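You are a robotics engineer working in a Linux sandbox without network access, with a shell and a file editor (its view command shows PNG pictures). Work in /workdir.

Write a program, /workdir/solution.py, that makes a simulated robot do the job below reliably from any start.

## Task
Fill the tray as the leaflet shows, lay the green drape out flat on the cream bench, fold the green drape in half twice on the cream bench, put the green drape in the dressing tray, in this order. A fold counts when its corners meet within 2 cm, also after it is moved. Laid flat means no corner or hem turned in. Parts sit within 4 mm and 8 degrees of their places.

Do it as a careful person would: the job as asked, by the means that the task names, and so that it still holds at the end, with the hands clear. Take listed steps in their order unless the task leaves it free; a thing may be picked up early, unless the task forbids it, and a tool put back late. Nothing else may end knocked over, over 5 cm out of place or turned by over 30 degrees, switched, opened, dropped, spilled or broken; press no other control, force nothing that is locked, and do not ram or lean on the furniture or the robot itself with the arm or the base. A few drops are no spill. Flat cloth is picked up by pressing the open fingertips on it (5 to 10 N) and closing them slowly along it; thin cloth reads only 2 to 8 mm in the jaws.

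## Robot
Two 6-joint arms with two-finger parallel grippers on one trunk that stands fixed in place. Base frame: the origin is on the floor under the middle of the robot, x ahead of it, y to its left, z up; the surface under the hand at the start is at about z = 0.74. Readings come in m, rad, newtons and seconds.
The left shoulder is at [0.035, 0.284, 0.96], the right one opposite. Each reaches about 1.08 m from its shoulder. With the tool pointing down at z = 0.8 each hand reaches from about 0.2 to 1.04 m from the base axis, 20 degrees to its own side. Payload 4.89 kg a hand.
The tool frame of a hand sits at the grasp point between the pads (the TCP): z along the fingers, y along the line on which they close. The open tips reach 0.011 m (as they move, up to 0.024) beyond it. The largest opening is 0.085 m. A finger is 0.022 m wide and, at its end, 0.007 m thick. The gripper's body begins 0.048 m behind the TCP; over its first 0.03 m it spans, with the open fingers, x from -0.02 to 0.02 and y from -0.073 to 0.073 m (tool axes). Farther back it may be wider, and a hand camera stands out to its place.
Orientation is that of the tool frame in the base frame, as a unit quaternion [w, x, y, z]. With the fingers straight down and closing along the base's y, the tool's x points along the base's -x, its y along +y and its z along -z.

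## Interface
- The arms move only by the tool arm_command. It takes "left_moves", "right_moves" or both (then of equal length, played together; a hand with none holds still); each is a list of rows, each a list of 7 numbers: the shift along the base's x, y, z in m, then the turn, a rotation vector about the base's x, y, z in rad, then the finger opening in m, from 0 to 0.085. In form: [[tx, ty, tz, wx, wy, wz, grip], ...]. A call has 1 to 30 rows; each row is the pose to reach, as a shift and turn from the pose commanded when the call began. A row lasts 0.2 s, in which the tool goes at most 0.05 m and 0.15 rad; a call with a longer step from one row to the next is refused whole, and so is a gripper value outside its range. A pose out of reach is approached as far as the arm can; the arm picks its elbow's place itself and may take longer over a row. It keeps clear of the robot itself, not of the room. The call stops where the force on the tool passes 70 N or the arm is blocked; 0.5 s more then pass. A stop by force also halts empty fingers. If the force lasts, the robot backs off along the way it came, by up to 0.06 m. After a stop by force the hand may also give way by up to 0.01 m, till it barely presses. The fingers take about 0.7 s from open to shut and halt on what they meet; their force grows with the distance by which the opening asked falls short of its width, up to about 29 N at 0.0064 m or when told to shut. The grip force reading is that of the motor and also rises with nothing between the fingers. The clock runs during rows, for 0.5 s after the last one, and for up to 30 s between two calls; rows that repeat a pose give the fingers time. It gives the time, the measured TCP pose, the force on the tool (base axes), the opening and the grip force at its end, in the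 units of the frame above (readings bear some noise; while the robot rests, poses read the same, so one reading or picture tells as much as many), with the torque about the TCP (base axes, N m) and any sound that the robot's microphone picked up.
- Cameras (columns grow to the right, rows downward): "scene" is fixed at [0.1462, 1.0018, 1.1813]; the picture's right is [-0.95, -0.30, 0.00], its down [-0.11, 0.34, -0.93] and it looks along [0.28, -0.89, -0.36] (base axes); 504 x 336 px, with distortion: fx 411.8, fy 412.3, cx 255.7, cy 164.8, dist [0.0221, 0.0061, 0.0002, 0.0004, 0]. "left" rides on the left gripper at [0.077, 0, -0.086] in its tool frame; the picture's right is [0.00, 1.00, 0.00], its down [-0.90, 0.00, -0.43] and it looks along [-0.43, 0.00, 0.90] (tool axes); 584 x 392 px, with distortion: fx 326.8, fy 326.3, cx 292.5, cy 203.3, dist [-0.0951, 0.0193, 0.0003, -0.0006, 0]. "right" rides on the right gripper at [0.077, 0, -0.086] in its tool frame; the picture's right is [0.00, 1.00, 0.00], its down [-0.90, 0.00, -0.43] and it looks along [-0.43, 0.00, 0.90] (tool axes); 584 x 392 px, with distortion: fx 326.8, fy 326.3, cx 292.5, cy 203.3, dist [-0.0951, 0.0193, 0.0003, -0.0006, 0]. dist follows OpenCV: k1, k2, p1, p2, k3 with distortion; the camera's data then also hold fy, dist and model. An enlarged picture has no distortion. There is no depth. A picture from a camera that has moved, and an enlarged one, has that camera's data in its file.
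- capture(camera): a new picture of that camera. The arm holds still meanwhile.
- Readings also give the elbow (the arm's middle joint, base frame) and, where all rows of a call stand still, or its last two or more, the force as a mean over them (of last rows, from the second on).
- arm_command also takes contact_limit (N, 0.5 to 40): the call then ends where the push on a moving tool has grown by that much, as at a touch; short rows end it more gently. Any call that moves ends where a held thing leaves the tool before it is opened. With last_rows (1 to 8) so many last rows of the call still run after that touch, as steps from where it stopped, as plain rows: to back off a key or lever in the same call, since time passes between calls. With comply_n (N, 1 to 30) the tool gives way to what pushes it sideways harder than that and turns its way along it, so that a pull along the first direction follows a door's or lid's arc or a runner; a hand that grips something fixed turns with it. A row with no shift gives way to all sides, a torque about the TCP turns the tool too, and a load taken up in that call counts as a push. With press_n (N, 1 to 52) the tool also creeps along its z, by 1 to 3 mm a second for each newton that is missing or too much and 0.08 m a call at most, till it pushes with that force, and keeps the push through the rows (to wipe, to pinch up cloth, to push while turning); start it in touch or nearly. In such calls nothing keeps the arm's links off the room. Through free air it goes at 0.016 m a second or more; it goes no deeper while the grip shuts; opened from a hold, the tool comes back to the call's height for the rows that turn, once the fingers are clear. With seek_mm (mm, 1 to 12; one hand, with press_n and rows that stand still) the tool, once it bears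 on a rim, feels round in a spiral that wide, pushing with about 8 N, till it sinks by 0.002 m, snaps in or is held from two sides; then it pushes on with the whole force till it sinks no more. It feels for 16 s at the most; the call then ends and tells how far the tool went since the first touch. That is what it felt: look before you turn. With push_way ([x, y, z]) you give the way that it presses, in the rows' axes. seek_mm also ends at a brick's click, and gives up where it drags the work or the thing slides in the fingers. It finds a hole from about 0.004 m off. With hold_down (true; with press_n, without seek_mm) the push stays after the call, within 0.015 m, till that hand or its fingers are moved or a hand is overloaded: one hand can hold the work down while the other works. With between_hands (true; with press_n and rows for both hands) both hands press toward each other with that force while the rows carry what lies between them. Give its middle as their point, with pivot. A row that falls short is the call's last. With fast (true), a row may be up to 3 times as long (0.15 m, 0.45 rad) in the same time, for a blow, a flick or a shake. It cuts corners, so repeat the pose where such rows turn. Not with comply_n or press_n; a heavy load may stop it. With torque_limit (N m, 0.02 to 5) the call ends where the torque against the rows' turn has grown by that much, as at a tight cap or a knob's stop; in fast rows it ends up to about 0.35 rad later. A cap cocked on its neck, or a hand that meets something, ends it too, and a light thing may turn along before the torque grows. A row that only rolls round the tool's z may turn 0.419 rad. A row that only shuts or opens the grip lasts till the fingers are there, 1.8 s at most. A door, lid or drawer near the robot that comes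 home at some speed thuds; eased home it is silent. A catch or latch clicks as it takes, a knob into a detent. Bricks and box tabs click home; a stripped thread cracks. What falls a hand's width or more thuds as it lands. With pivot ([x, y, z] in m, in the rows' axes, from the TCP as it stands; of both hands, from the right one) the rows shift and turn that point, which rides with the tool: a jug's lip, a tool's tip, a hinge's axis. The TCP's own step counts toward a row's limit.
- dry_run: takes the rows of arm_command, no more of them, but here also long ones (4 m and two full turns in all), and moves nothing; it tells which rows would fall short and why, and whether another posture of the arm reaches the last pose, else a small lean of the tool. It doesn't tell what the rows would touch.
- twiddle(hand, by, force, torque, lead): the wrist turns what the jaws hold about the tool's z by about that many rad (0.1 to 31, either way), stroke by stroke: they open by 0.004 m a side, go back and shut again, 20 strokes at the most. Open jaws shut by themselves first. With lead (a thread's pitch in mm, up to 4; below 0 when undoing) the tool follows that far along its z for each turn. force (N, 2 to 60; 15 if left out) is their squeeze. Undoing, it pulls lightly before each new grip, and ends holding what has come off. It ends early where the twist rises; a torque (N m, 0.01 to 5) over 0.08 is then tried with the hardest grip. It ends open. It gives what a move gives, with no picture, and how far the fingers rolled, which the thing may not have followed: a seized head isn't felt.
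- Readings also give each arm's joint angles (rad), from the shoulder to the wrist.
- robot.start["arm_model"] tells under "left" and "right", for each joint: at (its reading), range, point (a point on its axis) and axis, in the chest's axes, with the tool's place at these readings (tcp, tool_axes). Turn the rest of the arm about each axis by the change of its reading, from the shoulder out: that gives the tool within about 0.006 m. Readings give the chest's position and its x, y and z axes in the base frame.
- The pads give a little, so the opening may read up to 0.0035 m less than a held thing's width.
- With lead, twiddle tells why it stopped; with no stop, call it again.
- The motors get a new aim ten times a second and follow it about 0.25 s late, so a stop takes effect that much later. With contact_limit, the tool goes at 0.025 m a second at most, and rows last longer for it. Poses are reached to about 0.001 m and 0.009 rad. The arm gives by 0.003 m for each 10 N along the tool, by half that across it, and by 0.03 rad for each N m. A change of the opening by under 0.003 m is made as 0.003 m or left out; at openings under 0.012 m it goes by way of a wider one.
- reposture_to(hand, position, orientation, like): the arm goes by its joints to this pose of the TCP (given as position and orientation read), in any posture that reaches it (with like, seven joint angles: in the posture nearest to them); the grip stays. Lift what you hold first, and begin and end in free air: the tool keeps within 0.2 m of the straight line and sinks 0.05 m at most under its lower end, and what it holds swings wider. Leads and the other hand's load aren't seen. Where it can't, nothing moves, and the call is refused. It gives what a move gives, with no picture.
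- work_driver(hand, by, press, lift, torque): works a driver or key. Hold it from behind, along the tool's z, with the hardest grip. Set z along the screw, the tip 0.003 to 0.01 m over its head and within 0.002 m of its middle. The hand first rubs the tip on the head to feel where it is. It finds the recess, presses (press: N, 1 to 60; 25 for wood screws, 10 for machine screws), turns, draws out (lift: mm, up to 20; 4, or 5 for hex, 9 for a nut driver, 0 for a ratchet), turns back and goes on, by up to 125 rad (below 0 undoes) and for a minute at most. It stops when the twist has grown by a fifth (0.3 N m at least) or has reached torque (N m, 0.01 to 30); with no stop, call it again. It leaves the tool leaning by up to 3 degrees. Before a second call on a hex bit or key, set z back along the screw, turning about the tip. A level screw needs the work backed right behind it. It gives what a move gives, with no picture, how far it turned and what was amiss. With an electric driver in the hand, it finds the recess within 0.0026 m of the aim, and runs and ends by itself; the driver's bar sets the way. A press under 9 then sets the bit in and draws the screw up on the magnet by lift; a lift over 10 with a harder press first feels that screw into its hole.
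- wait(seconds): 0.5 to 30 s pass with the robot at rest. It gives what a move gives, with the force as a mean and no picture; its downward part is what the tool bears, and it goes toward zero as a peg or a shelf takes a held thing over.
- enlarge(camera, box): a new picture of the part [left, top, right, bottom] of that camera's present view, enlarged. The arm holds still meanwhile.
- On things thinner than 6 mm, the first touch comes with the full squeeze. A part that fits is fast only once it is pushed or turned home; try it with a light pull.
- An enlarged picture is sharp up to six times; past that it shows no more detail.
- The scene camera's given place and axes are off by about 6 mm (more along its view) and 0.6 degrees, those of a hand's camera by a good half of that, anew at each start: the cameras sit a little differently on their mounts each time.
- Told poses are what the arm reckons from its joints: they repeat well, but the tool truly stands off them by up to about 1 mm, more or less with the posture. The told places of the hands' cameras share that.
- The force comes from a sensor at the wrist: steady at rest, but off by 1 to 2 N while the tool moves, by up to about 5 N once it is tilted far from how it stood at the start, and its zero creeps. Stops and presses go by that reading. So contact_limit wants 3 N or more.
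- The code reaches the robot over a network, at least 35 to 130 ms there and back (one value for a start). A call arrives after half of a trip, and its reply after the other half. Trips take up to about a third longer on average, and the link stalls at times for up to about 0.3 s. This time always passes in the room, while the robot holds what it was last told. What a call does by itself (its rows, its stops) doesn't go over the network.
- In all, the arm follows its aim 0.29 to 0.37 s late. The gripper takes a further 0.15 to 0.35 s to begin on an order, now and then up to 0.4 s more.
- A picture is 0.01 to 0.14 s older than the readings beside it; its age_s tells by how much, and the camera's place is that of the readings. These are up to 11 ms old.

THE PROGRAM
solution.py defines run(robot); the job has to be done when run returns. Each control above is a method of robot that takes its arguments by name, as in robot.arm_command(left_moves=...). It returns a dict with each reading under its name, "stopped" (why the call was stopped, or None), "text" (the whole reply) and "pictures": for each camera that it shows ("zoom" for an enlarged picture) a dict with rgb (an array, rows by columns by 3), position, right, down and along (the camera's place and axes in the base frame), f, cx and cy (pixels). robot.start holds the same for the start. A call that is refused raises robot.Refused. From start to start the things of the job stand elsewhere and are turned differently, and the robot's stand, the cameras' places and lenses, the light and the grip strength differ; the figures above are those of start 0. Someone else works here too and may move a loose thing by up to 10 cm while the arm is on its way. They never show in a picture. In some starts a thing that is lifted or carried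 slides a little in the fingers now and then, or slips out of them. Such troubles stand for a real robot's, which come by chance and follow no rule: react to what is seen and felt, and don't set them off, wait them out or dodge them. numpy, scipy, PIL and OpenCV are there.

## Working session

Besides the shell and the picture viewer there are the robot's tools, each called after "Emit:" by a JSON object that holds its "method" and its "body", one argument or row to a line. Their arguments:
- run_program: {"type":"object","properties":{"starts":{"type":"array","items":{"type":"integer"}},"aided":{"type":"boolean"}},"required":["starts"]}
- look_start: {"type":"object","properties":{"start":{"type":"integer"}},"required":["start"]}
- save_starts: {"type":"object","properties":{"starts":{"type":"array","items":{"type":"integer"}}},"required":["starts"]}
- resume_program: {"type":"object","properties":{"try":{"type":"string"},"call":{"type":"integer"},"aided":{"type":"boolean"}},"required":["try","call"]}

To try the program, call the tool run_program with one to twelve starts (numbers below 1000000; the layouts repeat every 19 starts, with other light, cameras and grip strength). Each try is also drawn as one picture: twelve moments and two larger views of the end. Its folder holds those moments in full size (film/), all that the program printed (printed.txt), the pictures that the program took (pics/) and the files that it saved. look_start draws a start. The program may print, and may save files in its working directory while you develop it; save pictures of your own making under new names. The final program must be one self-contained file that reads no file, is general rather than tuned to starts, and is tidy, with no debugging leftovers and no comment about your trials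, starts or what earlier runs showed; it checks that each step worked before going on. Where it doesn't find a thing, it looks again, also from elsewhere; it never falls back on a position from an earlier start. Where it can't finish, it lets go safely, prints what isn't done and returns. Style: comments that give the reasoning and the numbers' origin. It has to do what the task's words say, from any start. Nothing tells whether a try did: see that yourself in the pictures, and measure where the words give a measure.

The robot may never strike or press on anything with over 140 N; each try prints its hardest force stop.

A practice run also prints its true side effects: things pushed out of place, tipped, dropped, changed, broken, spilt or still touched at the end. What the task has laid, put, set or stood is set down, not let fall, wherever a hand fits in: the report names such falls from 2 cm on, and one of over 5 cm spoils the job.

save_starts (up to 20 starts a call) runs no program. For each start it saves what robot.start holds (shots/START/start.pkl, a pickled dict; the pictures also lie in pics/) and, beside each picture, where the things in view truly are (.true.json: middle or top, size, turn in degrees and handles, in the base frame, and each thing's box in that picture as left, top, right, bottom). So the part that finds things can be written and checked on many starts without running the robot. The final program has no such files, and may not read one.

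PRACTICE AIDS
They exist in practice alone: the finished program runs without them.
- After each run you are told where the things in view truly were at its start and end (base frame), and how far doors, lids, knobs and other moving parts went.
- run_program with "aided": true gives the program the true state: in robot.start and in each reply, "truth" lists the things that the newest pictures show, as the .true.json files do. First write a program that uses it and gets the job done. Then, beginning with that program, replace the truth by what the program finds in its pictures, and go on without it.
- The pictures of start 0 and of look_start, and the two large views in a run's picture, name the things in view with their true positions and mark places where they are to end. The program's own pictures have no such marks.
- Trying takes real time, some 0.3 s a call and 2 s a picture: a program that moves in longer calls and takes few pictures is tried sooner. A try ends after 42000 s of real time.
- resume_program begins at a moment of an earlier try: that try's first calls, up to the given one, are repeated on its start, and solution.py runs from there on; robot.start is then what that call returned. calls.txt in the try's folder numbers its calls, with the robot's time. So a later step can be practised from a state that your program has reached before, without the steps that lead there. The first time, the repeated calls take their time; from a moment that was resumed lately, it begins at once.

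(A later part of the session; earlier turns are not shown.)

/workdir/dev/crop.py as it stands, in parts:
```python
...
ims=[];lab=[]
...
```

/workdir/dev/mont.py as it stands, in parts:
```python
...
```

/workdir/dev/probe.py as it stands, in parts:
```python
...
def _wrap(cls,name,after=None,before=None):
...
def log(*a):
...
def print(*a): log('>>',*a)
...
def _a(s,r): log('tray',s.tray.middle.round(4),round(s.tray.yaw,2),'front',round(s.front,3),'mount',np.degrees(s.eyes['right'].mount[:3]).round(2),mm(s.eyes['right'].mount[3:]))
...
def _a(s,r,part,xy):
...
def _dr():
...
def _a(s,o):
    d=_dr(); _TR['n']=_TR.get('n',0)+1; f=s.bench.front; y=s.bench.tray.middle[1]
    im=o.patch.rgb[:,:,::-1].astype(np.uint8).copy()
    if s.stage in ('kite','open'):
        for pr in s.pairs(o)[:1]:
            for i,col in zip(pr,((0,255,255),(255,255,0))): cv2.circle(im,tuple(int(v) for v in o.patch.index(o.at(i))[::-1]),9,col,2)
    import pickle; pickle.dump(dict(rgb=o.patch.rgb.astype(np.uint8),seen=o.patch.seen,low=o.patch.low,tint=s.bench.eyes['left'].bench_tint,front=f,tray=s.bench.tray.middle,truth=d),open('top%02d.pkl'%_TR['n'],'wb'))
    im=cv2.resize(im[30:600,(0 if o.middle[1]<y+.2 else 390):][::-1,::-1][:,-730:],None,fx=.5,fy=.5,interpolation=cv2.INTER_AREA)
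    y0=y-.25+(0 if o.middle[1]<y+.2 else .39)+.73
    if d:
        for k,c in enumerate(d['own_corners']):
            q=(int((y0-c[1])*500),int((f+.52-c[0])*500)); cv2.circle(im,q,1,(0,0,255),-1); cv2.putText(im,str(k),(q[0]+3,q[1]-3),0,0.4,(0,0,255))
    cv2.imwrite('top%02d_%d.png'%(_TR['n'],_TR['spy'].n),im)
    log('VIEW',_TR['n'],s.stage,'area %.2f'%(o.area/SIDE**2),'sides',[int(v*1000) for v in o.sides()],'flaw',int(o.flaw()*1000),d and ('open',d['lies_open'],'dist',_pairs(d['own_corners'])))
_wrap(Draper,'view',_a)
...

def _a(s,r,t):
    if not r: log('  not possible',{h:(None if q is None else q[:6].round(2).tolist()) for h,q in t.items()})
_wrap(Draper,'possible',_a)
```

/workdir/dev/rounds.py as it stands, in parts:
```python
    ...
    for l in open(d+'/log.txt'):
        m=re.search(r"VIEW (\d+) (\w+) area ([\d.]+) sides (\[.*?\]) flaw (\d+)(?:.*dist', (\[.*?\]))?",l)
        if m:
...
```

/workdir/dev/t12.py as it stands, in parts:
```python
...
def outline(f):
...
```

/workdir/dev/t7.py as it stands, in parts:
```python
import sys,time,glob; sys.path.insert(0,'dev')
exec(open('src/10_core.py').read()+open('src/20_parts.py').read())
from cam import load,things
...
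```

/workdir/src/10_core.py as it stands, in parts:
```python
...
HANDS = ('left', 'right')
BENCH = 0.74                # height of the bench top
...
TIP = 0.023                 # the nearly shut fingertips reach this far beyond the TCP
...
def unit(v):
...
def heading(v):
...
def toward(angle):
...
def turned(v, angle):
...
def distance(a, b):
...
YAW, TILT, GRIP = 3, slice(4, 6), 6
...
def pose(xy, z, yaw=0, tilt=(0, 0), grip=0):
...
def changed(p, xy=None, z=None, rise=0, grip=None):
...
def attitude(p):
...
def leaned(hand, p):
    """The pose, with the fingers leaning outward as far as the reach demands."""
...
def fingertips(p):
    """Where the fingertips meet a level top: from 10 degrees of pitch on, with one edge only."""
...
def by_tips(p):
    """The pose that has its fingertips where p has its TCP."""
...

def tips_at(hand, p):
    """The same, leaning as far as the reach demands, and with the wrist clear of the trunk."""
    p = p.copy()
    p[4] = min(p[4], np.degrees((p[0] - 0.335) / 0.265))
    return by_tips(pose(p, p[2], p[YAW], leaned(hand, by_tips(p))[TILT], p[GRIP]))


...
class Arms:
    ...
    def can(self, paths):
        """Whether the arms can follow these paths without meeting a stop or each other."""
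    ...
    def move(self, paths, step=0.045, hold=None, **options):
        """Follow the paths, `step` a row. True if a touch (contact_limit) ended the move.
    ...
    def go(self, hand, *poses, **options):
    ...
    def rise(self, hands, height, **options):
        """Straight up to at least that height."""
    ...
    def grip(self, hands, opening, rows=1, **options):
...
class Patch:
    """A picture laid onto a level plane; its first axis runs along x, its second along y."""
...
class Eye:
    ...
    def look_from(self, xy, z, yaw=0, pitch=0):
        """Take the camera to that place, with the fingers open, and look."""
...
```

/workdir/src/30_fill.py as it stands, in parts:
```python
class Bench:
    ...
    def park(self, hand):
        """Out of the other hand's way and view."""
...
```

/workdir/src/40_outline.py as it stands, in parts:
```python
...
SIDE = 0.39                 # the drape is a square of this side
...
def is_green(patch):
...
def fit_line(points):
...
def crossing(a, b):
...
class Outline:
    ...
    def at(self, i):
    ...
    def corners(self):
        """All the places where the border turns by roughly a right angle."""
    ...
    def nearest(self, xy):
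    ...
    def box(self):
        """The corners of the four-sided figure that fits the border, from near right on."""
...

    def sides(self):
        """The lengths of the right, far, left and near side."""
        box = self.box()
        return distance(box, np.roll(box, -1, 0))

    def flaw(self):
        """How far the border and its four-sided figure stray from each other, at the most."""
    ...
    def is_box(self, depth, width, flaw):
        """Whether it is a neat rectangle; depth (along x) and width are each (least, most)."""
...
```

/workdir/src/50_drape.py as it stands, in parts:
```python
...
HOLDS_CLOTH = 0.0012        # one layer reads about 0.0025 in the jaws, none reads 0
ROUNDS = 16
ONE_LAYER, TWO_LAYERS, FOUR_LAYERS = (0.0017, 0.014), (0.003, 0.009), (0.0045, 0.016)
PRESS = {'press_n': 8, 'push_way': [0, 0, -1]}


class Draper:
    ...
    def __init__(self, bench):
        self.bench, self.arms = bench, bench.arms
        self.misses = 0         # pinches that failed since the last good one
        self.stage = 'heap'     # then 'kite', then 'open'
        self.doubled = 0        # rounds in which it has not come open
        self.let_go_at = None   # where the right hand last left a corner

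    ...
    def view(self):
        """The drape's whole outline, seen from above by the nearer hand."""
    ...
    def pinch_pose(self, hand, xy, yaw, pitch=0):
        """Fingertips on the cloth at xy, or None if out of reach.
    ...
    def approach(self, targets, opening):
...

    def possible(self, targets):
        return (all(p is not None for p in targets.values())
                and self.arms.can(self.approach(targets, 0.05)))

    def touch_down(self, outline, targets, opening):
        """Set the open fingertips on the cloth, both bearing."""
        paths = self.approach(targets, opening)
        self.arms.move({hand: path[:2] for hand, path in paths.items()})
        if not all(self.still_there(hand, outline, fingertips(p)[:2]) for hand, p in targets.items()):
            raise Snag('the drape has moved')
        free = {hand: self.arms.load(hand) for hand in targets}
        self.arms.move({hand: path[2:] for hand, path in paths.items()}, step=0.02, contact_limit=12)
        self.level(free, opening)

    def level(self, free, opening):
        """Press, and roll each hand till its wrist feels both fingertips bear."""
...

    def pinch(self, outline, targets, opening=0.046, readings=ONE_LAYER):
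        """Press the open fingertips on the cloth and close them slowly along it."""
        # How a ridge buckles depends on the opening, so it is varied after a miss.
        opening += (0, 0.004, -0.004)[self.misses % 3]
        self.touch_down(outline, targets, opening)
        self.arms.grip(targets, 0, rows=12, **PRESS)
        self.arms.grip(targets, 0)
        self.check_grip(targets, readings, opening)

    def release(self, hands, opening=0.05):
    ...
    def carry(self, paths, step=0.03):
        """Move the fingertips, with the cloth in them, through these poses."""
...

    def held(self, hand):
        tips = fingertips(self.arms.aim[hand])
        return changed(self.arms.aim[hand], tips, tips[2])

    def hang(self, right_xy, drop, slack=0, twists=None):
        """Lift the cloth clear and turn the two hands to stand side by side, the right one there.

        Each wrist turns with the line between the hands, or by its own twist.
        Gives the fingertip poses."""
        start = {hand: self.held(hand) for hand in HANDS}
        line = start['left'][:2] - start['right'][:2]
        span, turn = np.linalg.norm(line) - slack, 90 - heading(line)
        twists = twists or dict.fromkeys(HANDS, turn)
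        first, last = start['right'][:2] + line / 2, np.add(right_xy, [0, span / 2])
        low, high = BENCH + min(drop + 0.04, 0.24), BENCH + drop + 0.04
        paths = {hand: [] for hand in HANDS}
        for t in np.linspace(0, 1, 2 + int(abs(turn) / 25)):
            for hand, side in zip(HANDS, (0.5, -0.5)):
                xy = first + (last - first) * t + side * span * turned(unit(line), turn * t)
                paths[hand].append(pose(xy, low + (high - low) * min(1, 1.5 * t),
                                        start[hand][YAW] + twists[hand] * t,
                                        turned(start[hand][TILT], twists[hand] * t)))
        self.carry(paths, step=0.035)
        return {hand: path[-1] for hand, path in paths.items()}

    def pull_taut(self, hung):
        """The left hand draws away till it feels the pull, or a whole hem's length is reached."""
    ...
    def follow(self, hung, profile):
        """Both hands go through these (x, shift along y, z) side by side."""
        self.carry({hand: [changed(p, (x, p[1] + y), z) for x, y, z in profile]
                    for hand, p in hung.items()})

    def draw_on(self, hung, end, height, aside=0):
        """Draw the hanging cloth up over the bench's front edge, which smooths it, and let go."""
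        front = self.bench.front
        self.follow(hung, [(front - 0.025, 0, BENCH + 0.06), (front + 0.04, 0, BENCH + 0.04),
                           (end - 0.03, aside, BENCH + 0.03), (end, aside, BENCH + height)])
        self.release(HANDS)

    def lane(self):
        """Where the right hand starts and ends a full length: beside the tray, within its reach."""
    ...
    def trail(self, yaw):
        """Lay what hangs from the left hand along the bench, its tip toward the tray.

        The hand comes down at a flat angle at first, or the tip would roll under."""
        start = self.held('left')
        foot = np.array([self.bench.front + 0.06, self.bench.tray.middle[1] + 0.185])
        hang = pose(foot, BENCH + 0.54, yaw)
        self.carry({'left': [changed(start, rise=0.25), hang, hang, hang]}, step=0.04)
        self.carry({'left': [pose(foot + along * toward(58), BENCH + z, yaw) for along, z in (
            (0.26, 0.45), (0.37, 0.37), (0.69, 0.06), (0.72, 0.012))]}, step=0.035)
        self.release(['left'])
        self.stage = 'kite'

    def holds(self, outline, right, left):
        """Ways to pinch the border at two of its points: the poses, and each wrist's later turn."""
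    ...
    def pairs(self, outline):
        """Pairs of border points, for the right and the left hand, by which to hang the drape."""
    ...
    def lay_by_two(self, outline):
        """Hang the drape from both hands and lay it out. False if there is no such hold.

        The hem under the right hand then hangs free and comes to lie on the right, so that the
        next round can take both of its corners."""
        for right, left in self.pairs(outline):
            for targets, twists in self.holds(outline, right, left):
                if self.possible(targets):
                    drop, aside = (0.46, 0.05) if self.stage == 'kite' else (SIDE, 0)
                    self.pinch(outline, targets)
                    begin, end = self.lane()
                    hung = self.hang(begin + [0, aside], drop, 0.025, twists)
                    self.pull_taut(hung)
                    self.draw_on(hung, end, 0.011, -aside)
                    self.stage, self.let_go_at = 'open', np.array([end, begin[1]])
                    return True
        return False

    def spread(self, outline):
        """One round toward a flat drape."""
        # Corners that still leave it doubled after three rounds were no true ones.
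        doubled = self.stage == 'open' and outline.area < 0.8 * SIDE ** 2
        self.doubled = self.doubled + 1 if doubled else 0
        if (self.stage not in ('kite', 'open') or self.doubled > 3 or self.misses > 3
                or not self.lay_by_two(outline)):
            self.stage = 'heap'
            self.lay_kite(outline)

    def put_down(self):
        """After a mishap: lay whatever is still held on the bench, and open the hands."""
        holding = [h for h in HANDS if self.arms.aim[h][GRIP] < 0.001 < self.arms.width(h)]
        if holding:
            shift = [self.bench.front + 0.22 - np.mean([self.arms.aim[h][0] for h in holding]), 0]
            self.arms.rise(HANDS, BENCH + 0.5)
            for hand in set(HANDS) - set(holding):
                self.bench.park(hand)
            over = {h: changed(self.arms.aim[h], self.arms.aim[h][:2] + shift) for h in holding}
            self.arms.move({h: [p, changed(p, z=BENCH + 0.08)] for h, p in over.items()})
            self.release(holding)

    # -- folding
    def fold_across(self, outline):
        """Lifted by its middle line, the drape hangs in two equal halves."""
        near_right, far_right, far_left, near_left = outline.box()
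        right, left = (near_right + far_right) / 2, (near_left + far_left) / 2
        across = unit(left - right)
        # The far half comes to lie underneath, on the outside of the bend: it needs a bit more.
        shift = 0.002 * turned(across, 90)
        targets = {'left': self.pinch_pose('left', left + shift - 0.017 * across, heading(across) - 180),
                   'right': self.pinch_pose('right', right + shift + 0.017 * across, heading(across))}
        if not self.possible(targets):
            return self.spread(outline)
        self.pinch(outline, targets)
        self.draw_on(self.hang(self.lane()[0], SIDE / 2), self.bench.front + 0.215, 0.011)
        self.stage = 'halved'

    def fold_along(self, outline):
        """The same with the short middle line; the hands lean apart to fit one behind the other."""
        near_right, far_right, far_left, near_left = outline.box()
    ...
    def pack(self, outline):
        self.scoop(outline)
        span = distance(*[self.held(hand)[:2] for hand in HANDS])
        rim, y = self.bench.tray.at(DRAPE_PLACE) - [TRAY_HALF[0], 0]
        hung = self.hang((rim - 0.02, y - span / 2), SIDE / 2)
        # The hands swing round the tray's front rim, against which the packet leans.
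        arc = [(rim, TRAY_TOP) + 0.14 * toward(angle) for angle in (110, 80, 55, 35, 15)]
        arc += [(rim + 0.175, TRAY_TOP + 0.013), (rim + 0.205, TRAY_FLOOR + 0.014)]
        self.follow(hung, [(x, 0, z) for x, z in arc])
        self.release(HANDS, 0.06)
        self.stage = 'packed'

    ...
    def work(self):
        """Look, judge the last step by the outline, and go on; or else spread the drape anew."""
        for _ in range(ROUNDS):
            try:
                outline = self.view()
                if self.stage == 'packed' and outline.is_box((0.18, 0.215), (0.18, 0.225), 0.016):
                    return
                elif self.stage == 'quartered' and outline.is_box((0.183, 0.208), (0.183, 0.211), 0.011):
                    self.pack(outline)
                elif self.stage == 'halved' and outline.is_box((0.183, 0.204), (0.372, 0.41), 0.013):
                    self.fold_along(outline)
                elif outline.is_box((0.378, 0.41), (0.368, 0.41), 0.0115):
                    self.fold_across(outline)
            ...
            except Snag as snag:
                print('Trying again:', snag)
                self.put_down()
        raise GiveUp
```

View /workdir/out/a.png

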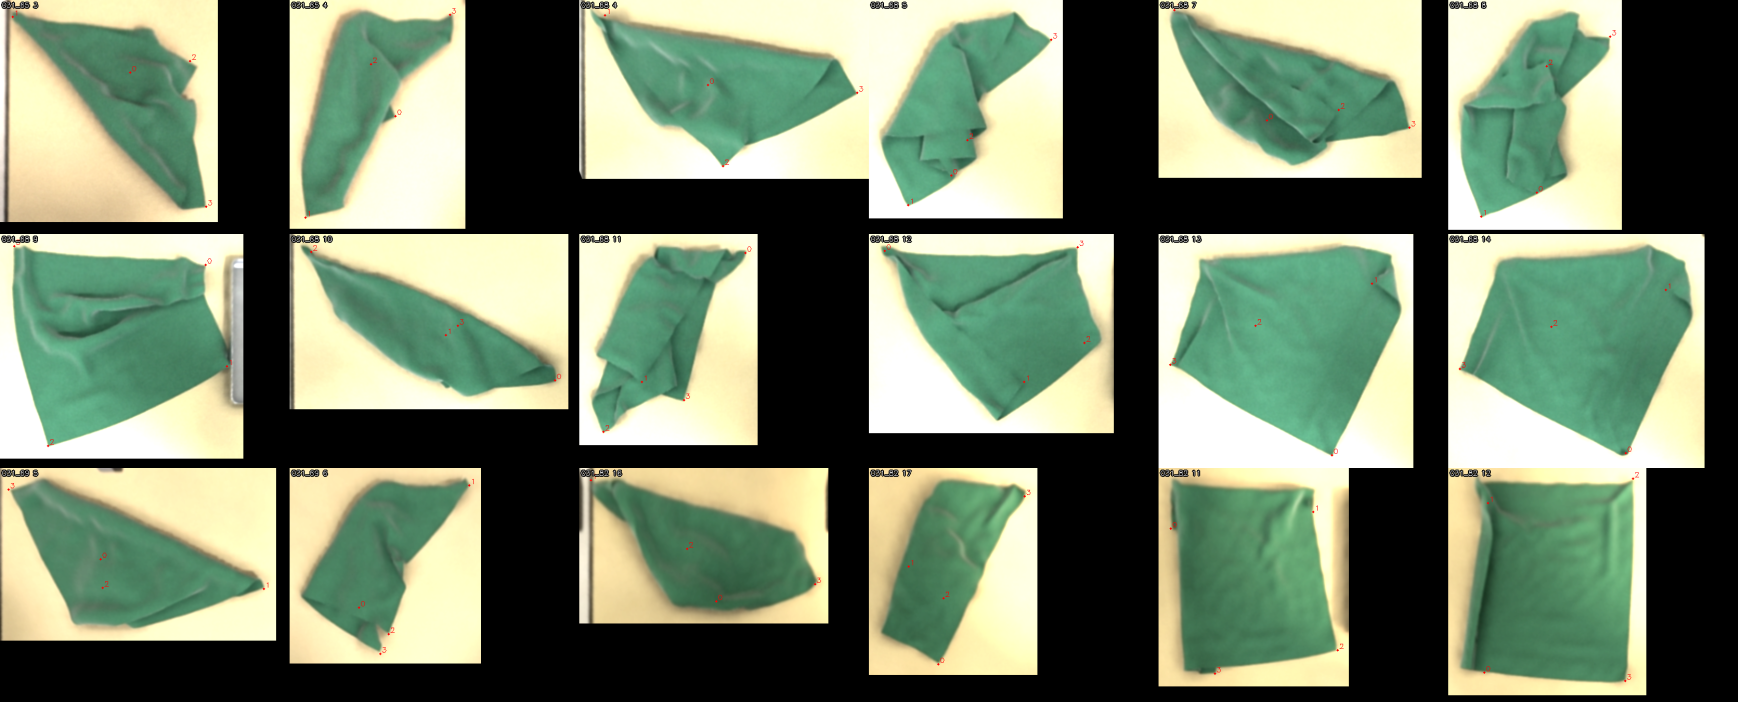

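```bash
cd /workdir; python3 - <<'E'
import glob,re
for d in sorted(glob.glob('runs/029*')+glob.glob('runs/030*')+glob.glob('runs/031*')):
    L=open(d+'/log.txt').read().split('\n'); a=0; n=0
    for i,l in enumerate(L):
        m=re.search(r'VIEW \d+ (\w+) area ([\d.]+).*flaw (\d+)',l)
        if m: a=float(m[2]); fl=int(m[3])
        if re.search(r'\] pinch',l) and .45<a<.56 and fl<14 and "'right'" in l and "'left'" in l:
            n+=1
            if n>2: continue
            P=eval(L[i+1].split('press')[1]) if 'press' in L[i+1] else []
            print(d[5:8],d[-2:],re.sub(r"[' ]|left|right|:",'',l.split('{')[1])[:60],' | '.join(' '.join('%g/%g'%h[1:3] for h in p) for p in P[-3:]),len(P))
E
cat > dev/t16.py <<'E'
exec(open('dev/t12.py').read().split("if __name__")[0])
import re
mm=lambda v:np.round(np.array(v)*1000,1).tolist()
R=[]
for d in sorted([d for p in sys.argv[1].split(',') for d in glob.glob('runs/'+p)]):
    F=sorted(glob.glob(d+'/top*.pkl')); L=open(d+'/log.txt').read()
    for n,a in re.findall(r'VIEW (\d+) \w+ area ([\d.]+)',L):
        if float(a)<.94: continue
        o,D,t=outline(F[int(n)-1]); oc=np.array(t['own_corners'])[:,:2]; B=o.box()
        if o.flaw()>.012: continue
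        T=oc[[distance(oc,b).argmin() for b in B]]
        mid=B.mean(0); ext=np.array([o.points[np.argmax(o.points@unit(b-mid))] for b in B])
        C=o.corners(); cs=np.array([min(C,key=lambda c:distance(c.xy,b)).xy for b in B])
        row=[]
        for E in (B,ext,cs):
            e=E-T; row+= [(e[0]+e[1])[0]/2,(e[2]+e[3])[0]/2]
        R.append(row); print(d[-2:],n,mm(row),'ext',np.round((ext-T)[:,0]*1000).astype(int),'z',np.round((np.array(t['own_corners'])[[distance(oc,b).argmin() for b in B],2]-.74)*1000))
print(mm(np.mean(R,0)),mm(np.std(R,0)))
E
python3 dev/t16.py '029*,030*,031*'
```

```text
030 47 (3.9,0,[-12.0,-0.0]),(3.1,0,[12.0,-0.0])}  0
030 50 (4.0,0,[-12.0,0.0]),(3.6,0,[12.0,-0.0])}  0
030 53 (4.8,-2,[-12.0,0.0]),(3.6,-2,[12.0,1.0])}  0
030 57 (5.9,0,[-12.0,0.0]),(7.3,0,[12.0,-0.0])}  0
030 60 (4.4,1,[-12.0,-1.0]),(4.4,0,[12.0,1.0])}  0
030 64 (7.1,0,[-12.0,-0.0]),(6.5,0,[12.0,-1.0])}  0
031 67 (3.6,0,[-12.0,-0.0]),(2.4,0,[12.0,-0.0])} 7.6/23.7 8.4/25.3 | 8.9/23.3 7.1/25.3 | 7.4/26.6 8.8/28.2 6
031 67 (3.6,0,[-12.0,0.0]),(6.0,0,[12.0,1.0])} 8/22.8 7.3/23.9 | 7.5/22.8 9.2/23.8 | 8.2/26.4 8.1/28.5 8
031 69 (7.2,1,[-12.0,-0.0]),(4.4,1,[12.0,-1.0])} 7.7/24.4 7.9/25.3 | 7.6/24.4 8.3/25.3 | 7.7/27.3 7.9/27.5 4
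031 70 (4.0,-1,[-12.0,-0.0]),(9.2,-1,[12.0,-1.0])} 7.9/24.2 7.7/25.2 | 7.9/24.2 8.1/25.2 | 7.3/27 7.6/27.7 5
031 70 (4.4,0,[-12.0,1.0]),(12.4,0,[12.0,-0.0])} 7.6/24 7.3/24.8 | 8/24 8.8/24.7 | 7.8/27.2 8/28.4 5
031 72 (3.4,0,[-12.0,-1.0]),(1.9,0,[13.0,1.0])} 7.2/24.4 8.6/24.6 | 9/24.4 8.8/24.6 | 9.2/27 8.3/27.9 3
031 72 (4.2,2,[-12.0,-1.0]),(3.0,2,[12.0,1.0])} 8.7/23.3 8.5/24.2 | 9.3/23.3 7.2/24.3 | 6.9/26.8 8.7/27.7 6
47 8 [-5.5, -2.8, -0.3, 0.1, -1.8, -1.5] ext [ 0 -1 -1  2] z [1. 5. 2. 1.]
47 9 [-6.1, -2.9, -0.3, -0.4, -2.0, -1.9] ext [ 0 -1 -2  1] z [1. 5. 2. 1.]
48 7 [-0.2, -7.7, -0.6, 0.7, 0.1, 0.2] ext [ 3 -4 -3  4] z [1. 1. 1. 1.]
50 7 [-4.1, 0.2, -0.6, 0.0, -2.3, -0.5] ext [ 2 -3 -3  3] z [1. 2. 1. 1.]
50 8 [-4.1, 0.2, -0.8, 0.3, -2.1, -0.5] ext [ 2 -4 -2  2] z [1. 2. 1. 1.]
53 7 [-6.8, -2.1, -0.2, -1.1, 2.9, -2.7] ext [ 0 -1 -3  1] z [6. 1. 1. 4.]
53 8 [-6.7, -1.7, -0.6, -0.1, 3.3, -2.4] ext [ 0 -1 -2  2] z [6. 1. 1. 4.]
53 9 [-5.7, -1.1, -0.0, -0.5, 2.1, -2.0] ext [ 1 -1 -3  2] z [6. 1. 1. 3.]
57 7 [-2.0, -2.7, 1.2, -0.3, 0.4, -1.8] ext [ 5 -3 -5  4] z [1. 2. 1. 4.]
57 8 [-2.0, -2.6, 1.0, 0.3, 0.4, -1.2] ext [ 5 -3 -4  4] z [1. 2. 1. 4.]
60 6 [-4.1, 1.6, 0.1, 1.0, -0.6, -0.2] ext [ 3 -2 -1  3] z [1. 1. 5. 1.]
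60 7 [-3.4, -0.7, 0.7, -0.7, 0.5, -1.8] ext [ 3 -2 -5  3] z [1. 1. 1. 1.]
60 8 [-3.9, -1.2, 0.6, -0.6, -0.3, -2.0] ext [ 4 -3 -5  4] z [1. 1. 1. 1.]
64 6 [-5.1, -4.4, -0.9, -0.6, -3.1, -1.6] ext [ 3 -5 -4  3] z [1. 1. 7. 1.]
64 7 [-4.5, -3.7, -0.7, 0.1, -2.1, -0.9] ext [ 3 -4 -3  3] z [1. 1. 7. 1.]
65 7 [-5.4, 0.4, -1.0, 0.3, -0.8, -1.2] ext [ 2 -4 -4  5] z [1. 3. 3. 1.]
66 7 [-5.8, -3.3, -3.0, -3.0, -2.8, -3.7] ext [-1 -5 -5 -1] z [5. 2. 1. 1.]
66 16 [-6.1, -9.5, -2.0, -1.2, -3.6, 1.5] ext [-1 -3 -2  0] z [1. 5. 1. 1.]
67 8 [-8.2, -5.9, -1.2, 0.7, -1.1, 3.1] ext [ 3 -6 -3  4] z [1. 4. 1. 1.]
67 9 [-0.8, 1.9, 1.4, 0.2, -0.6, 0.3] ext [ 5 -3 -4  5] z [1. 1. 1. 1.]
67 10 [-4.5, 2.2, -0.3, -0.2, -0.3, 1.0] ext [ 4 -5 -5  5] z [1. 1. 1. 1.]
69 14 [-4.7, -2.3, 0.5, 1.2, -1.2, 2.9] ext [ 4 -3 -2  5] z [5. 1. 1. 9.]
70 8 [-4.9, 1.0, -1.1, 0.8, -0.3, -1.2] ext [ 1 -4 -3  4] z [8. 2. 1. 1.]
72 6 [-5.3, -4.8, 2.9, 0.5, 4.7, 2.6] ext [ 5  1 -1  3] z [1. 7. 8. 4.]
72 13 [-2.4, 0.2, 0.3, 0.9, -0.9, 0.2] ext [ 6 -5 -3  5] z [3. 2. 2. 1.]
[-4.5, -2.1, -0.2, -0.1, -0.5, -0.6] [1.9, 2.8, 1.1, 0.9, 2.0, 1.7]
```

```bash
cd /workdir; cat > dev/t17.py <<'E'
exec(open('dev/t12.py').read().split("if __name__")[0])
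import re
mm=lambda v:np.round(np.array(v)*1000).astype(int).tolist()
for d in sorted([d for p in sys.argv[1].split(',') for d in glob.glob('runs/'+p)]):
    F=sorted(glob.glob(d+'/top*.pkl')); L=open(d+'/log.txt').read()
    A={int(n):float(a) for n,a in re.findall(r'VIEW (\d+) \w+ area ([\d.]+)',L)}
    for n in A:
        if n+1 in A and A[n]>.9 and .42<A[n+1]<.6:
            o,D,t=outline(F[n-1]); o2,_,t2=outline(F[n]); oc=np.array(t['own_corners'])[:,:2]; c2=np.array(t2['own_corners'])[:,:2]; B=o.box()
            if o2.flaw()>.02: continue
            k=[distance(oc,b).argmin() for b in B]; T=oc[k]; U=c2[k]
            ac=unit(T[2]+T[3]-T[0]-T[1]); sh=((T[0]+T[3]-T[1]-T[2])/2)@ac
            B2=o2.box(); ext=np.array([o2.points[np.argmax(o2.points@unit(b-B2.mean(0)))] for b in B2]); fm=(ext[1]+ext[2])[1]/2
            print(d[5:8],d[-2:],n,'own',k,'flat shear',mm(sh),'turn %.1f'%(heading(ac)-90),'hems n,f',mm([distance(T[0],T[3]),distance(T[1],T[2])]),'| top,bottom centre - fold mid',mm([(U[0]+U[3])[1]/2-fm,(U[1]+U[2])[1]/2-fm]),'ext mid',mm((ext[0]+ext[3])[1]/2-fm),'len',mm([distance(U[0],U[3]),distance(U[1],U[2]),distance(ext[1],ext[2])]),'x',mm([(U[0]-U[1])[0],(U[3]-U[2])[0]]),'front %.2f'%D.bench.front)
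E
python3 dev/t17.py '029*,030*,031*'
```

```text
030 47 9 own [np.int64(3), np.int64(2), np.int64(1), np.int64(0)] flat shear 7 turn 1.3 hems n,f [392, 387] | top,bottom centre - fold mid [2, -4] ext mid -1 len [391, 398, 393] x [0, -3] front 0.45
030 50 8 own [np.int64(3), np.int64(0), np.int64(1), np.int64(2)] flat shear 6 turn 1.2 hems n,f [395, 379] | top,bottom centre - fold mid [-2, -6] ext mid -1 len [394, 397, 396] x [-8, -7] front 0.45
030 53 9 own [np.int64(3), np.int64(2), np.int64(1), np.int64(0)] flat shear 3 turn 3.6 hems n,f [394, 387] | top,bottom centre - fold mid [10, 6] ext mid 10 len [396, 395, 393] x [-11, 0] front 0.50
030 57 8 own [np.int64(3), np.int64(2), np.int64(1), np.int64(0)] flat shear 1 turn -1.5 hems n,f [394, 385] | top,bottom centre - fold mid [-1, 0] ext mid 0 len [394, 396, 387] x [-2, -1] front 0.40
030 60 8 own [np.int64(3), np.int64(2), np.int64(1), np.int64(0)] flat shear 0 turn -1.0 hems n,f [393, 389] | top,bottom centre - fold mid [-3, -2] ext mid -3 len [392, 399, 389] x [-3, -3] front 0.40
030 64 7 own [np.int64(2), np.int64(1), np.int64(0), np.int64(3)] flat shear 4 turn 1.6 hems n,f [396, 378] | top,bottom centre - fold mid [1, 0] ext mid -1 len [396, 397, 386] x [-2, -2] front 0.55
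031 65 7 own [np.int64(1), np.int64(0), np.int64(3), np.int64(2)] flat shear 4 turn 1.1 hems n,f [395, 387] | top,bottom centre - fold mid [-8, 7] ext mid 6 len [394, 397, 385] x [34, -8] front 0.45
031 66 7 own [np.int64(3), np.int64(2), np.int64(1), np.int64(0)] flat shear 6 turn 0.8 hems n,f [396, 389] | top,bottom centre - fold mid [-4, 6] ext mid 5 len [397, 396, 390] x [29, -3] front 0.45
031 66 16 own [np.int64(0), np.int64(3), np.int64(2), np.int64(1)] flat shear -2 turn -0.9 hems n,f [394, 375] | top,bottom centre - fold mid [-5, -1] ext mid 1 len [392, 393, 392] x [32, 28] front 0.45
031 67 10 own [np.int64(1), np.int64(0), np.int64(3), np.int64(2)] flat shear 6 turn 1.0 hems n,f [396, 384] | top,bottom centre - fold mid [1, 0] ext mid 0 len [394, 396, 384] x [-5, -4] front 0.50
031 69 14 own [np.int64(0), np.int64(3), np.int64(2), np.int64(1)] flat shear -7 turn 1.0 hems n,f [385, 379] | top,bottom centre - fold mid [-18, -4] ext mid -9 len [384, 396, 382] x [8, 0] front 0.45
031 70 8 own [np.int64(3), np.int64(0), np.int64(1), np.int64(2)] flat shear 7 turn 0.9 hems n,f [392, 379] | top,bottom centre - fold mid [-8, 3] ext mid 4 len [392, 397, 388] x [31, -3] front 0.45
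031 72 6 own [np.int64(1), np.int64(2), np.int64(3), np.int64(0)] flat shear -2 turn -3.6 hems n,f [398, 385] | top,bottom centre - fold mid [1, 10] ext mid 10 len [395, 395, 385] x [32, 8] front 0.50
031 72 13 own [np.int64(3), np.int64(2), np.int64(1), np.int64(0)] flat shear 10 turn 1.2 hems n,f [394, 389] | top,bottom centre - fold mid [3, -4] ext mid 0 len [395, 396, 383] x [-4, -4] front 0.50
```

```bash
cd /workdir; cat > dev/t18.py <<'E'
exec(open('dev/t12.py').read().split("if __name__")[0])
import re
mm=lambda v:np.round(np.array(v)*1000).astype(int).tolist()
for d in sorted([d for p in sys.argv[1].split(',') for d in glob.glob('runs/'+p)]):
    F=sorted(glob.glob(d+'/top*.pkl')); L=open(d+'/log.txt').read()
    A={int(n):float(a) for n,a in re.findall(r'VIEW (\d+) \w+ area ([\d.]+)',L)}
    for n in A:
        if n+1 in A and .42<A[n]<.6 and .2<A[n+1]<.3:
            o,D,t=outline(F[n-1]); o2,_,t2=outline(F[n]); oc=np.array(t['own_corners'])[:,:2]; c2=np.array(t2['own_corners'])[:,:2]; B=o.box()
            if o.flaw()>.014 or o2.flaw()>.03: continue
            E=np.array([o.points[np.argmax(o.points@unit(b-B.mean(0)))] for b in B]); k=np.argsort(oc[:,1])
            ac=unit(E[2]+E[3]-E[0]-E[1]); sh=((E[0]+E[3]-E[1]-E[2])/2)@ac
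            print(d[5:8],d[-2:],'halved shear',mm(sh),'turn %.1f'%(heading(ac)-90),'depths',mm([distance(E[0],E[1]),distance(E[2],E[3])]),'ext-box mid y near,far',mm([(E[0]+E[3]-B[0]-B[3])[1]/2,(E[1]+E[2]-B[1]-B[2])[1]/2]),'ext-truth',mm((E[0]+E[3])[1]/2-oc[:,1].mean()),'-> bottom-top y',mm(c2[k[:2],1].mean()-c2[k[2:],1].mean()),'x',mm(c2[k[:2],0].mean()-c2[k[2:],0].mean()))
E
python3 dev/t18.py '029*,030*,031*'; rm -f out/a.png; python3 dev/crop.py 4 0.9 030_64:8,9 031_72:15,16 031_69:15,16 031_67:12,13
```

```text
030 47 halved shear -1 turn -0.1 depths [187, 195] ext-box mid y near,far [-1, 0] ext-truth 0 -> bottom-top y 4 x 10
030 50 halved shear -3 turn -0.7 depths [175, 195] ext-box mid y near,far [-1, 1] ext-truth 3 -> bottom-top y 4 x 4
030 53 halved shear 1 turn -2.9 depths [192, 189] ext-box mid y near,far [2, -1] ext-truth 2 -> bottom-top y -1 x 9
030 57 halved shear -1 turn -0.2 depths [187, 187] ext-box mid y near,far [0, 0] ext-truth 1 -> bottom-top y 5 x 8
030 60 halved shear -3 turn 0.1 depths [189, 189] ext-box mid y near,far [-1, 0] ext-truth -1 -> bottom-top y 4 x 7
030 64 halved shear 0 turn 0.4 depths [190, 189] ext-box mid y near,far [-1, 2] ext-truth -1 -> bottom-top y -23 x 10
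031 67 halved shear 0 turn 0.2 depths [185, 189] ext-box mid y near,far [-2, -1] ext-truth -2 -> bottom-top y -4 x 1
031 69 halved shear -5 turn 1.3 depths [177, 185] ext-box mid y near,far [0, 3] ext-truth 3 -> bottom-top y -24 x -3
031 72 halved shear -2 turn 2.6 depths [181, 189] ext-box mid y near,far [1, 0] ext-truth -2 -> bottom-top y -20 x 18
```

View /workdir/out/a.png

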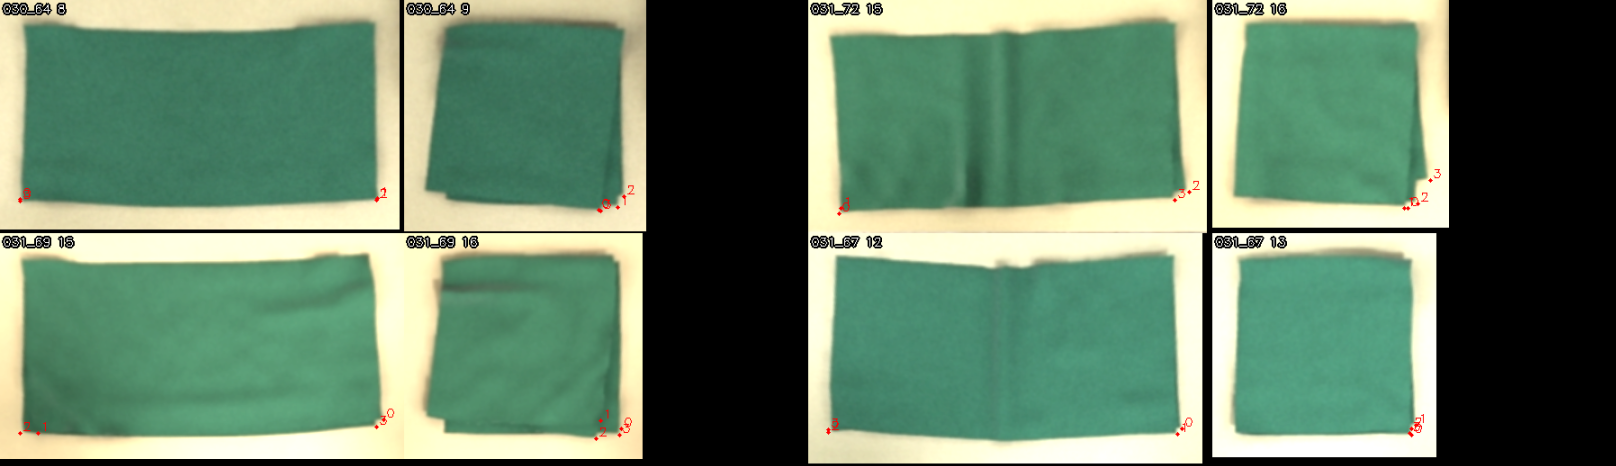

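```bash
cd /workdir
python3 - <<'E'
import re
def sub(f,a,b,n=1):
    s=open(f).read(); assert s.count(a)>=1,(f,a); assert n==0 or s.count(a)==n,(f,a,s.count(a)); open(f,'w').write(s.replace(a,b))
C,O,D='src/10_core.py','src/40_outline.py','src/50_drape.py'
sub(C,'''def tips_at(hand, p):
    """The same, leaning as far as the reach demands, and with the wrist clear of the trunk."""
    p = p.copy()
    p[4] = min(p[4], np.degrees((p[0] - 0.335) / 0.265))
    return by_tips(pose(p, p[2], p[YAW], leaned(hand, by_tips(p))[TILT], p[GRIP]))
''','''def at_tips(p):
    """The pose with the middle of its fingertips, at the height of their lowest edge, for the TCP."""
    return changed(p, p[:3] + attitude(p).apply([0, 0, TIP]), fingertips(p)[2])


def tips_at(hand, p):
    """The reverse, leaning as far as the reach demands, and with the wrist clear of the trunk."""
    p = p.copy()
    p[4] = min(p[4], np.degrees((p[0] - 0.335) / 0.265))
    p[TILT] = leaned(hand, 2 * p - at_tips(p))[TILT]
    return 2 * p - at_tips(p)
''')
sub(O,'''    def sides(self):''','''    def tips(self):
        """The cloth's own corners, in the same order. Hems bulge, so they differ from the box's."""
        box = self.box()
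        return np.array([self.points[np.argmax(self.points @ (xy - box.mean(0)))] for xy in box])

    def shear(self):
        """How far the near side is shifted to the left of the far side."""
        near_right, far_right, far_left, near_left = self.tips()
        across = unit(far_left + near_left - far_right - near_right)
        return (near_right + near_left - far_right - far_left) @ across / 2

    def sides(self):''')
sub(D,"ROUNDS = 16","ROUNDS = 26")
sub(D,"(0.0017, 0.014), (0.003, 0.009)","(0.0017, 0.014), (0.0034, 0.009)")
sub(D,"        self.doubled = 0        # rounds in which it has not come open\n","        self.areas = []         # how open it has come in each round since the last kite\n")
sub(D,'''    def possible(self, targets):
        return (all(p is not None for p in targets.values())
                and self.arms.can(self.approach(targets, 0.05)))
''','''    def possible(self, targets, *hang):
        """Whether the hands can pinch there and then, if its figures are given, hang the cloth."""
        if any(p is None for p in targets.values()):
            return False
        paths = self.approach(targets, 0.05)
        if hang:
            for hand, path in self.hang_paths(targets, *hang).items():
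                paths[hand] += [tips_at(hand, p) for p in path]
        return self.arms.can(paths)
''')
sub(D,'''    def held(self, hand):
        tips = fingertips(self.arms.aim[hand])
        return changed(self.arms.aim[hand], tips, tips[2])

    def hang(self, right_xy, drop, slack=0, twists=None):
        """Lift the cloth clear and turn the two hands to stand side by side, the right one there.

        Each wrist turns with the line between the hands, or by its own twist.
        Gives the fingertip poses."""
        start = {hand: self.held(hand) for hand in HANDS}
''','''    def hang_paths(self, grasps, right_xy, drop, slack=0, twists=None):
        """The fingertips' way up, till they stand side by side with the right ones at right_xy.

        Each wrist turns with the line between the hands, or by its own twist."""
        start = {hand: at_tips(grasps[hand]) for hand in HANDS}
''')
sub(D,'''        self.carry(paths, step=0.035)
        return {hand: path[-1] for hand, path in paths.items()}
''','''        return paths

    def hang(self, *figures):
        """Lift the cloth clear with both hands. Gives the fingertip poses."""
        paths = self.hang_paths(self.arms.aim, *figures)
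        self.carry(paths, step=0.035)
        return {hand: path[-1] for hand, path in paths.items()}
''')
sub(D,'''    def draw_on(self, hung, end, height, aside=0):
        """Draw the hanging cloth up over the bench's front edge, which smooths it, and let go."""
        front = self.bench.front
''','''    def draw_on(self, hung, end, height, aside=0):
        """Draw the hanging cloth up over the bench's front edge, which smooths it, and let go."""
        front = self.bench.front
''')
sub(D,'''        self.carry({hand: [changed(p, (x, p[1] + y), z) for x, y, z in profile]
                    for hand, p in hung.items()})
''','''        self.carry({hand: [changed(p, (x + p[0] - hung['right'][0], p[1] + y), z) for x, y, z in profile]
                    for hand, p in hung.items()})
''')
sub(D,'''        start = self.held('left')
''','''        start = at_tips(self.arms.aim['left'])
''')
sub(D,'''        self.carry({'left': [changed(start, rise=0.25), hang, hang, hang]}, step=0.04)
        self.carry({'left': [pose(foot + along * toward(58), BENCH + z, yaw) for along, z in (
            (0.26, 0.45), (0.37, 0.37), (0.69, 0.06), (0.72, 0.012))]}, step=0.035)
        self.release(['left'])
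        self.stage = 'kite'
''','''        self.carry({'left': [changed(start, z=max(start[2], BENCH + 0.25)), hang]}, step=0.04)
        short = max(0, self.clearance(foot) - 0.04)
        self.carry({'left': [pose(foot + along * toward(58), BENCH + z, yaw) for along, z in (
            (0, 0.54 - short), (0.26, 0.45 - short), (0.37, 0.37 - short),
            (0.69 - short, 0.06), (0.72 - short, 0.012))]}, step=0.035)
        self.release(['left'])
        self.stage, self.areas = 'kite', []

    def clearance(self, foot):
        """How high over that place the hanging cloth ends, from how much bench shows under it."""
        back, height, most = 0.38, 0.3, 0.63
        picture = self.bench.eyes['right'].look_from(foot + [0.03, -back], BENCH + height, 90, pitch=25)
        patch = Patch(picture, foot - [0.2, 0.1], foot + [0.2, most], BENCH, 0.003)
        green = cv2.morphologyEx(is_green(patch).astype(np.uint8), cv2.MORPH_OPEN, np.ones((3, 3)))
        beyond = (patch.xy[green > 0, 1] - foot[1]).min(initial=most)
        return height * beyond / (beyond + back)
''')
sub(D,'''        for right, left in self.pairs(outline):
            for targets, twists in self.holds(outline, right, left):
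                if self.possible(targets):
                    drop, aside = (0.46, 0.05) if self.stage == 'kite' else (SIDE, 0)
                    self.pinch(outline, targets)
                    begin, end = self.lane()
                    hung = self.hang(begin + [0, aside], drop, 0.025, twists)
                    self.pull_taut(hung)
''','''        drop, aside = (0.46, 0.05) if self.stage == 'kite' else (SIDE, 0)
        begin, end = self.lane()
        for right, left in self.pairs(outline):
            for targets, twists in self.holds(outline, right, left):
                figures = begin + [0, aside], drop, 0.025, twists
                if self.possible(targets, *figures):
                    self.pinch(outline, targets)
                    hung = self.hang(*figures)
                    self.pull_taut(hung)
                    hung['left'][0] += 0.003
''')
sub(D,'''        # Corners that still leave it doubled after three rounds were no true ones.
        doubled = self.stage == 'open' and outline.area < 0.8 * SIDE ** 2
        self.doubled = self.doubled + 1 if doubled else 0
        if (self.stage not in ('kite', 'open') or self.doubled > 3 or self.misses > 3
                or not self.lay_by_two(outline)):
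''','''        # Corners that leave it doubled, and no more open, three times over were no true ones.
        if not self.misses:
            self.areas.append(outline.area / SIDE ** 2)
        stuck = len(self.areas) > 3 and max(self.areas[-3:]) < min(self.areas[-4] + 0.05, 0.85)
        if self.stage not in ('kite', 'open') or stuck or self.misses > 3 or not self.lay_by_two(outline):
''')
sub(D,'''        if holding:
            shift = [self.bench.front + 0.22 - np.mean([self.arms.aim[h][0] for h in holding]), 0]
            self.arms.rise(HANDS, BENCH + 0.5)
            for hand in set(HANDS) - set(holding):
                self.bench.park(hand)
            over = {h: changed(self.arms.aim[h], self.arms.aim[h][:2] + shift) for h in holding}
            self.arms.move({h: [p, changed(p, z=BENCH + 0.08)] for h, p in over.items()})
            self.release(holding)
''','''        if not holding:
            return
        for hand in set(HANDS) - set(holding):
            self.arms.grip([hand], 0.05)
            self.bench.park(hand)
        if holding == ['left']:
            return self.trail(np.clip(self.arms.aim['left'][YAW], -140, 90))
        x = np.mean([self.arms.aim[h][0] for h in holding]) - self.bench.front
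        self.arms.rise(holding, BENCH + 0.5)
        self.arms.move({h: [changed(self.arms.aim[h], self.arms.aim[h][:2] + [ahead - x, 0], BENCH + z)
                            for ahead, z in ((0.08, 0.54), (0.22, 0.42), (0.32, 0.06))] for h in holding})
        self.release(holding)
''')
sub(D,'''        near_right, far_right, far_left, near_left = outline.box()
        right, left = (near_right + far_right) / 2, (near_left + far_left) / 2
        across = unit(left - right)
        # The far half comes to lie underneath, on the outside of the bend: it needs a bit more.
        shift = 0.002 * turned(across, 90)
        targets = {'left': self.pinch_pose('left', left + shift - 0.017 * across, heading(across) - 180),
                   'right': self.pinch_pose('right', right + shift + 0.017 * across, heading(across))}
        if not self.possible(targets):
            return self.spread(outline)
        self.pinch(outline, targets)
        self.draw_on(self.hang(self.lane()[0], SIDE / 2), self.bench.front + 0.215, 0.011)
''','''        right, left = outline.middle_line(0, 1, 2, 3)
        across = unit(left - right)
        targets = {'left': self.pinch_pose('left', left - 0.017 * across, heading(across) - 180),
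                   'right': self.pinch_pose('right', right + 0.017 * across, heading(across))}
        figures = self.lane()[0], SIDE / 2
        if not self.possible(targets, *figures):
            return self.spread(outline)
        self.pinch(outline, targets)
        self.draw_on(self.hang(*figures), self.bench.front + 0.215, 0.011)
''')
sub(D,'''        near_right, far_right, far_left, near_left = outline.box()
        near, far = (near_right + near_left) / 2, (far_right + far_left) / 2
        along = unit(unit(far - near) + turned(unit(near_left - near_right), -90))
        near = near + 0.004 * turned(along, 90)     # here the right half ends underneath
        far = near + along * distance(near, far)
        ways = ({'left': self.pinch_pose('left', far - 0.012 * along, heading(along), -pitch),
                 'right': self.pinch_pose('right', near + 0.016 * along, heading(along), pitch)}
                for pitch in (12, 20, 28))
        targets = next(filter(self.possible, ways), None)
        if targets is None:
            return self.spread(outline)
        self.pinch(outline, targets, 0.048, TWO_LAYERS)
        self.draw_on(self.hang(self.lane()[0], SIDE / 2), self.bench.front + 0.22, 0.014)
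        self.stage = 'quartered'
''','''        near, far = outline.middle_line(0, 3, 1, 2)
        along, figures = unit(far - near), (self.lane()[0], SIDE / 2)
        near = near + 0.0015 * turned(along, 90)    # the right half ends outside in the bend
        for pitch in (12, 20, 28):
            targets = {'left': self.pinch_pose('left', far - 0.016 * along, heading(along), -pitch),
                       'right': self.pinch_pose('right', near + 0.016 * along, heading(along), pitch)}
            if self.possible(targets, *figures):
                self.pinch(outline, targets, 0.048, TWO_LAYERS, force=10)
                self.draw_on(self.hang(*figures), self.bench.front + 0.22, 0.014)
                self.stage = 'quartered'
                return
        self.spread(outline)
''')
sub(O,'''    def shear(self):''','''    def middle_line(self, *corners):
        """From the middle between the first two of these corners to that between the other two."""
        a, b = self.tips()[list(corners)].reshape(2, 2, 2).mean(1)
        line = a, unit(b - a)
        return [crossing(line, fit_line(self.points[distance(self.points, self.at(self.nearest(xy))) < 0.03]))
                for xy in (a, b)]

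    def shear(self):''')
sub(D,"distance(*[self.held(hand)[:2] for hand in HANDS])","distance(*[at_tips(self.arms.aim[hand])[:2] for hand in HANDS])")
sub(D,"PRESS = {'press_n': 8, 'push_way': [0, 0, -1]}\n","")
sub(D,"    def touch_down(self, outline, targets, opening):","    def touch_down(self, outline, targets, opening, force=8):")
sub(D,"        self.level(free, opening)\n","        self.press = {'press_n': force, 'push_way': [0, 0, -1]}\n        self.level(free, opening)\n")
sub(D,"**PRESS","**self.press",0)
sub(D,"readings=ONE_LAYER):","readings=ONE_LAYER, force=8):")
sub(D,"        self.touch_down(outline, targets, opening)\n","        self.touch_down(outline, targets, opening, force)\n")
sub(D,"        self.let_go_at = None ","        self.press = {}         # how the fingertips are being pressed on the cloth\n        self.let_go_at = None ")
sub(D,'''                outline = self.view()
                if self.stage == 'packed' ''','''                self.put_down()
                outline = self.view()
                if self.misses > 2 and self.stage in ('halved', 'quartered'):
                    self.stage = 'heap'
                if self.stage == 'packed' ''')
sub(D,"elif outline.is_box((0.378, 0.41), (0.368, 0.41), 0.0115):","elif (outline.is_box((0.378, 0.41), (0.366, 0.41), 0.0115) and self.misses < 3\n                      and -0.007 < outline.shear() < 0.0045):")
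sub(D,"                print('Trying again:', snag)\n                self.put_down()\n","                print('Trying again:', snag)\n")
sub('dev/probe.py',"'flaw',int(o.flaw()*1000),","'flaw',int(o.flaw()*1000),'shear',round(o.shear()*1000,1),")
sub('dev/probe.py',"def _a(s,r,t):\n    if not r:","_wrap(Draper,'clearance',lambda s,r,f:log('clearance',mm(r),_dr() and mm(min(c[2] for c in _dr()['own_corners'])-BENCH)))\ndef _a(s,r,t,*a):\n    if not r:")
sub('dev/rounds.py',r"flaw (\d+)(?:",r"flaw (\d+(?: shear [-\d.]+)?)(?:")
sub('dev/rounds.py',"f{fl} d","f{fl.replace(' shear ',' s')} d")
E
cat dev/t13.py
```

```text
# mock robot: catches Python errors in the cloth moves
exec(open('dev/t12.py').read().split("if __name__")[0])
class Mock(Arms):
    def __init__(s): s.aim={'left':pose((.5,.5),1.05,grip=.08),'right':pose((.5,-.3),1.05,grip=.08)}; s.rows=0; s.maxlean=0
    def width(s,h): return .005
    def load(s,h): return np.zeros((2,3))
    def can(s,paths):
        try: s._rows(paths,.3,.8); return True
        except Snag: return False
    def move(s,paths,step=.045,hold=None,**o):
        R=s._rows(paths,step); s.rows+=len(R); s.maxlean=max(s.maxlean,np.hypot(R[...,4],R[...,5]).max())
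        for i,h in enumerate(paths): s.aim[h]=R[-1,i].copy()
def setup(f,st):
    o,D,t=outline(f); D.stage=st; D.arms=D.bench.arms=Mock(); D.still_there=lambda *a:True; b,e=D.lane(); D.let_go_at=np.array([e,b[1]]); return o,D
if __name__=='__main__':
  for s,n,st,fn in ((43,2,'heap','lay_kite'),(44,2,'heap','lay_kite'),(43,4,'kite','lay_by_two'),(43,6,'open','lay_by_two'),(43,7,'open','lay_by_two'),(43,8,'open','fold_across'),(43,11,'open','fold_along'),(43,13,'open','pack')):
    o,D=setup(f'runs/029_start{s}/top{n:02d}.pkl',st); r=getattr(D,fn)(o); print(s,n,fn,r,D.stage,D.arms.rows,int(D.arms.maxlean),{h:a.round(2).tolist() for h,a in D.arms.aim.items()})
```

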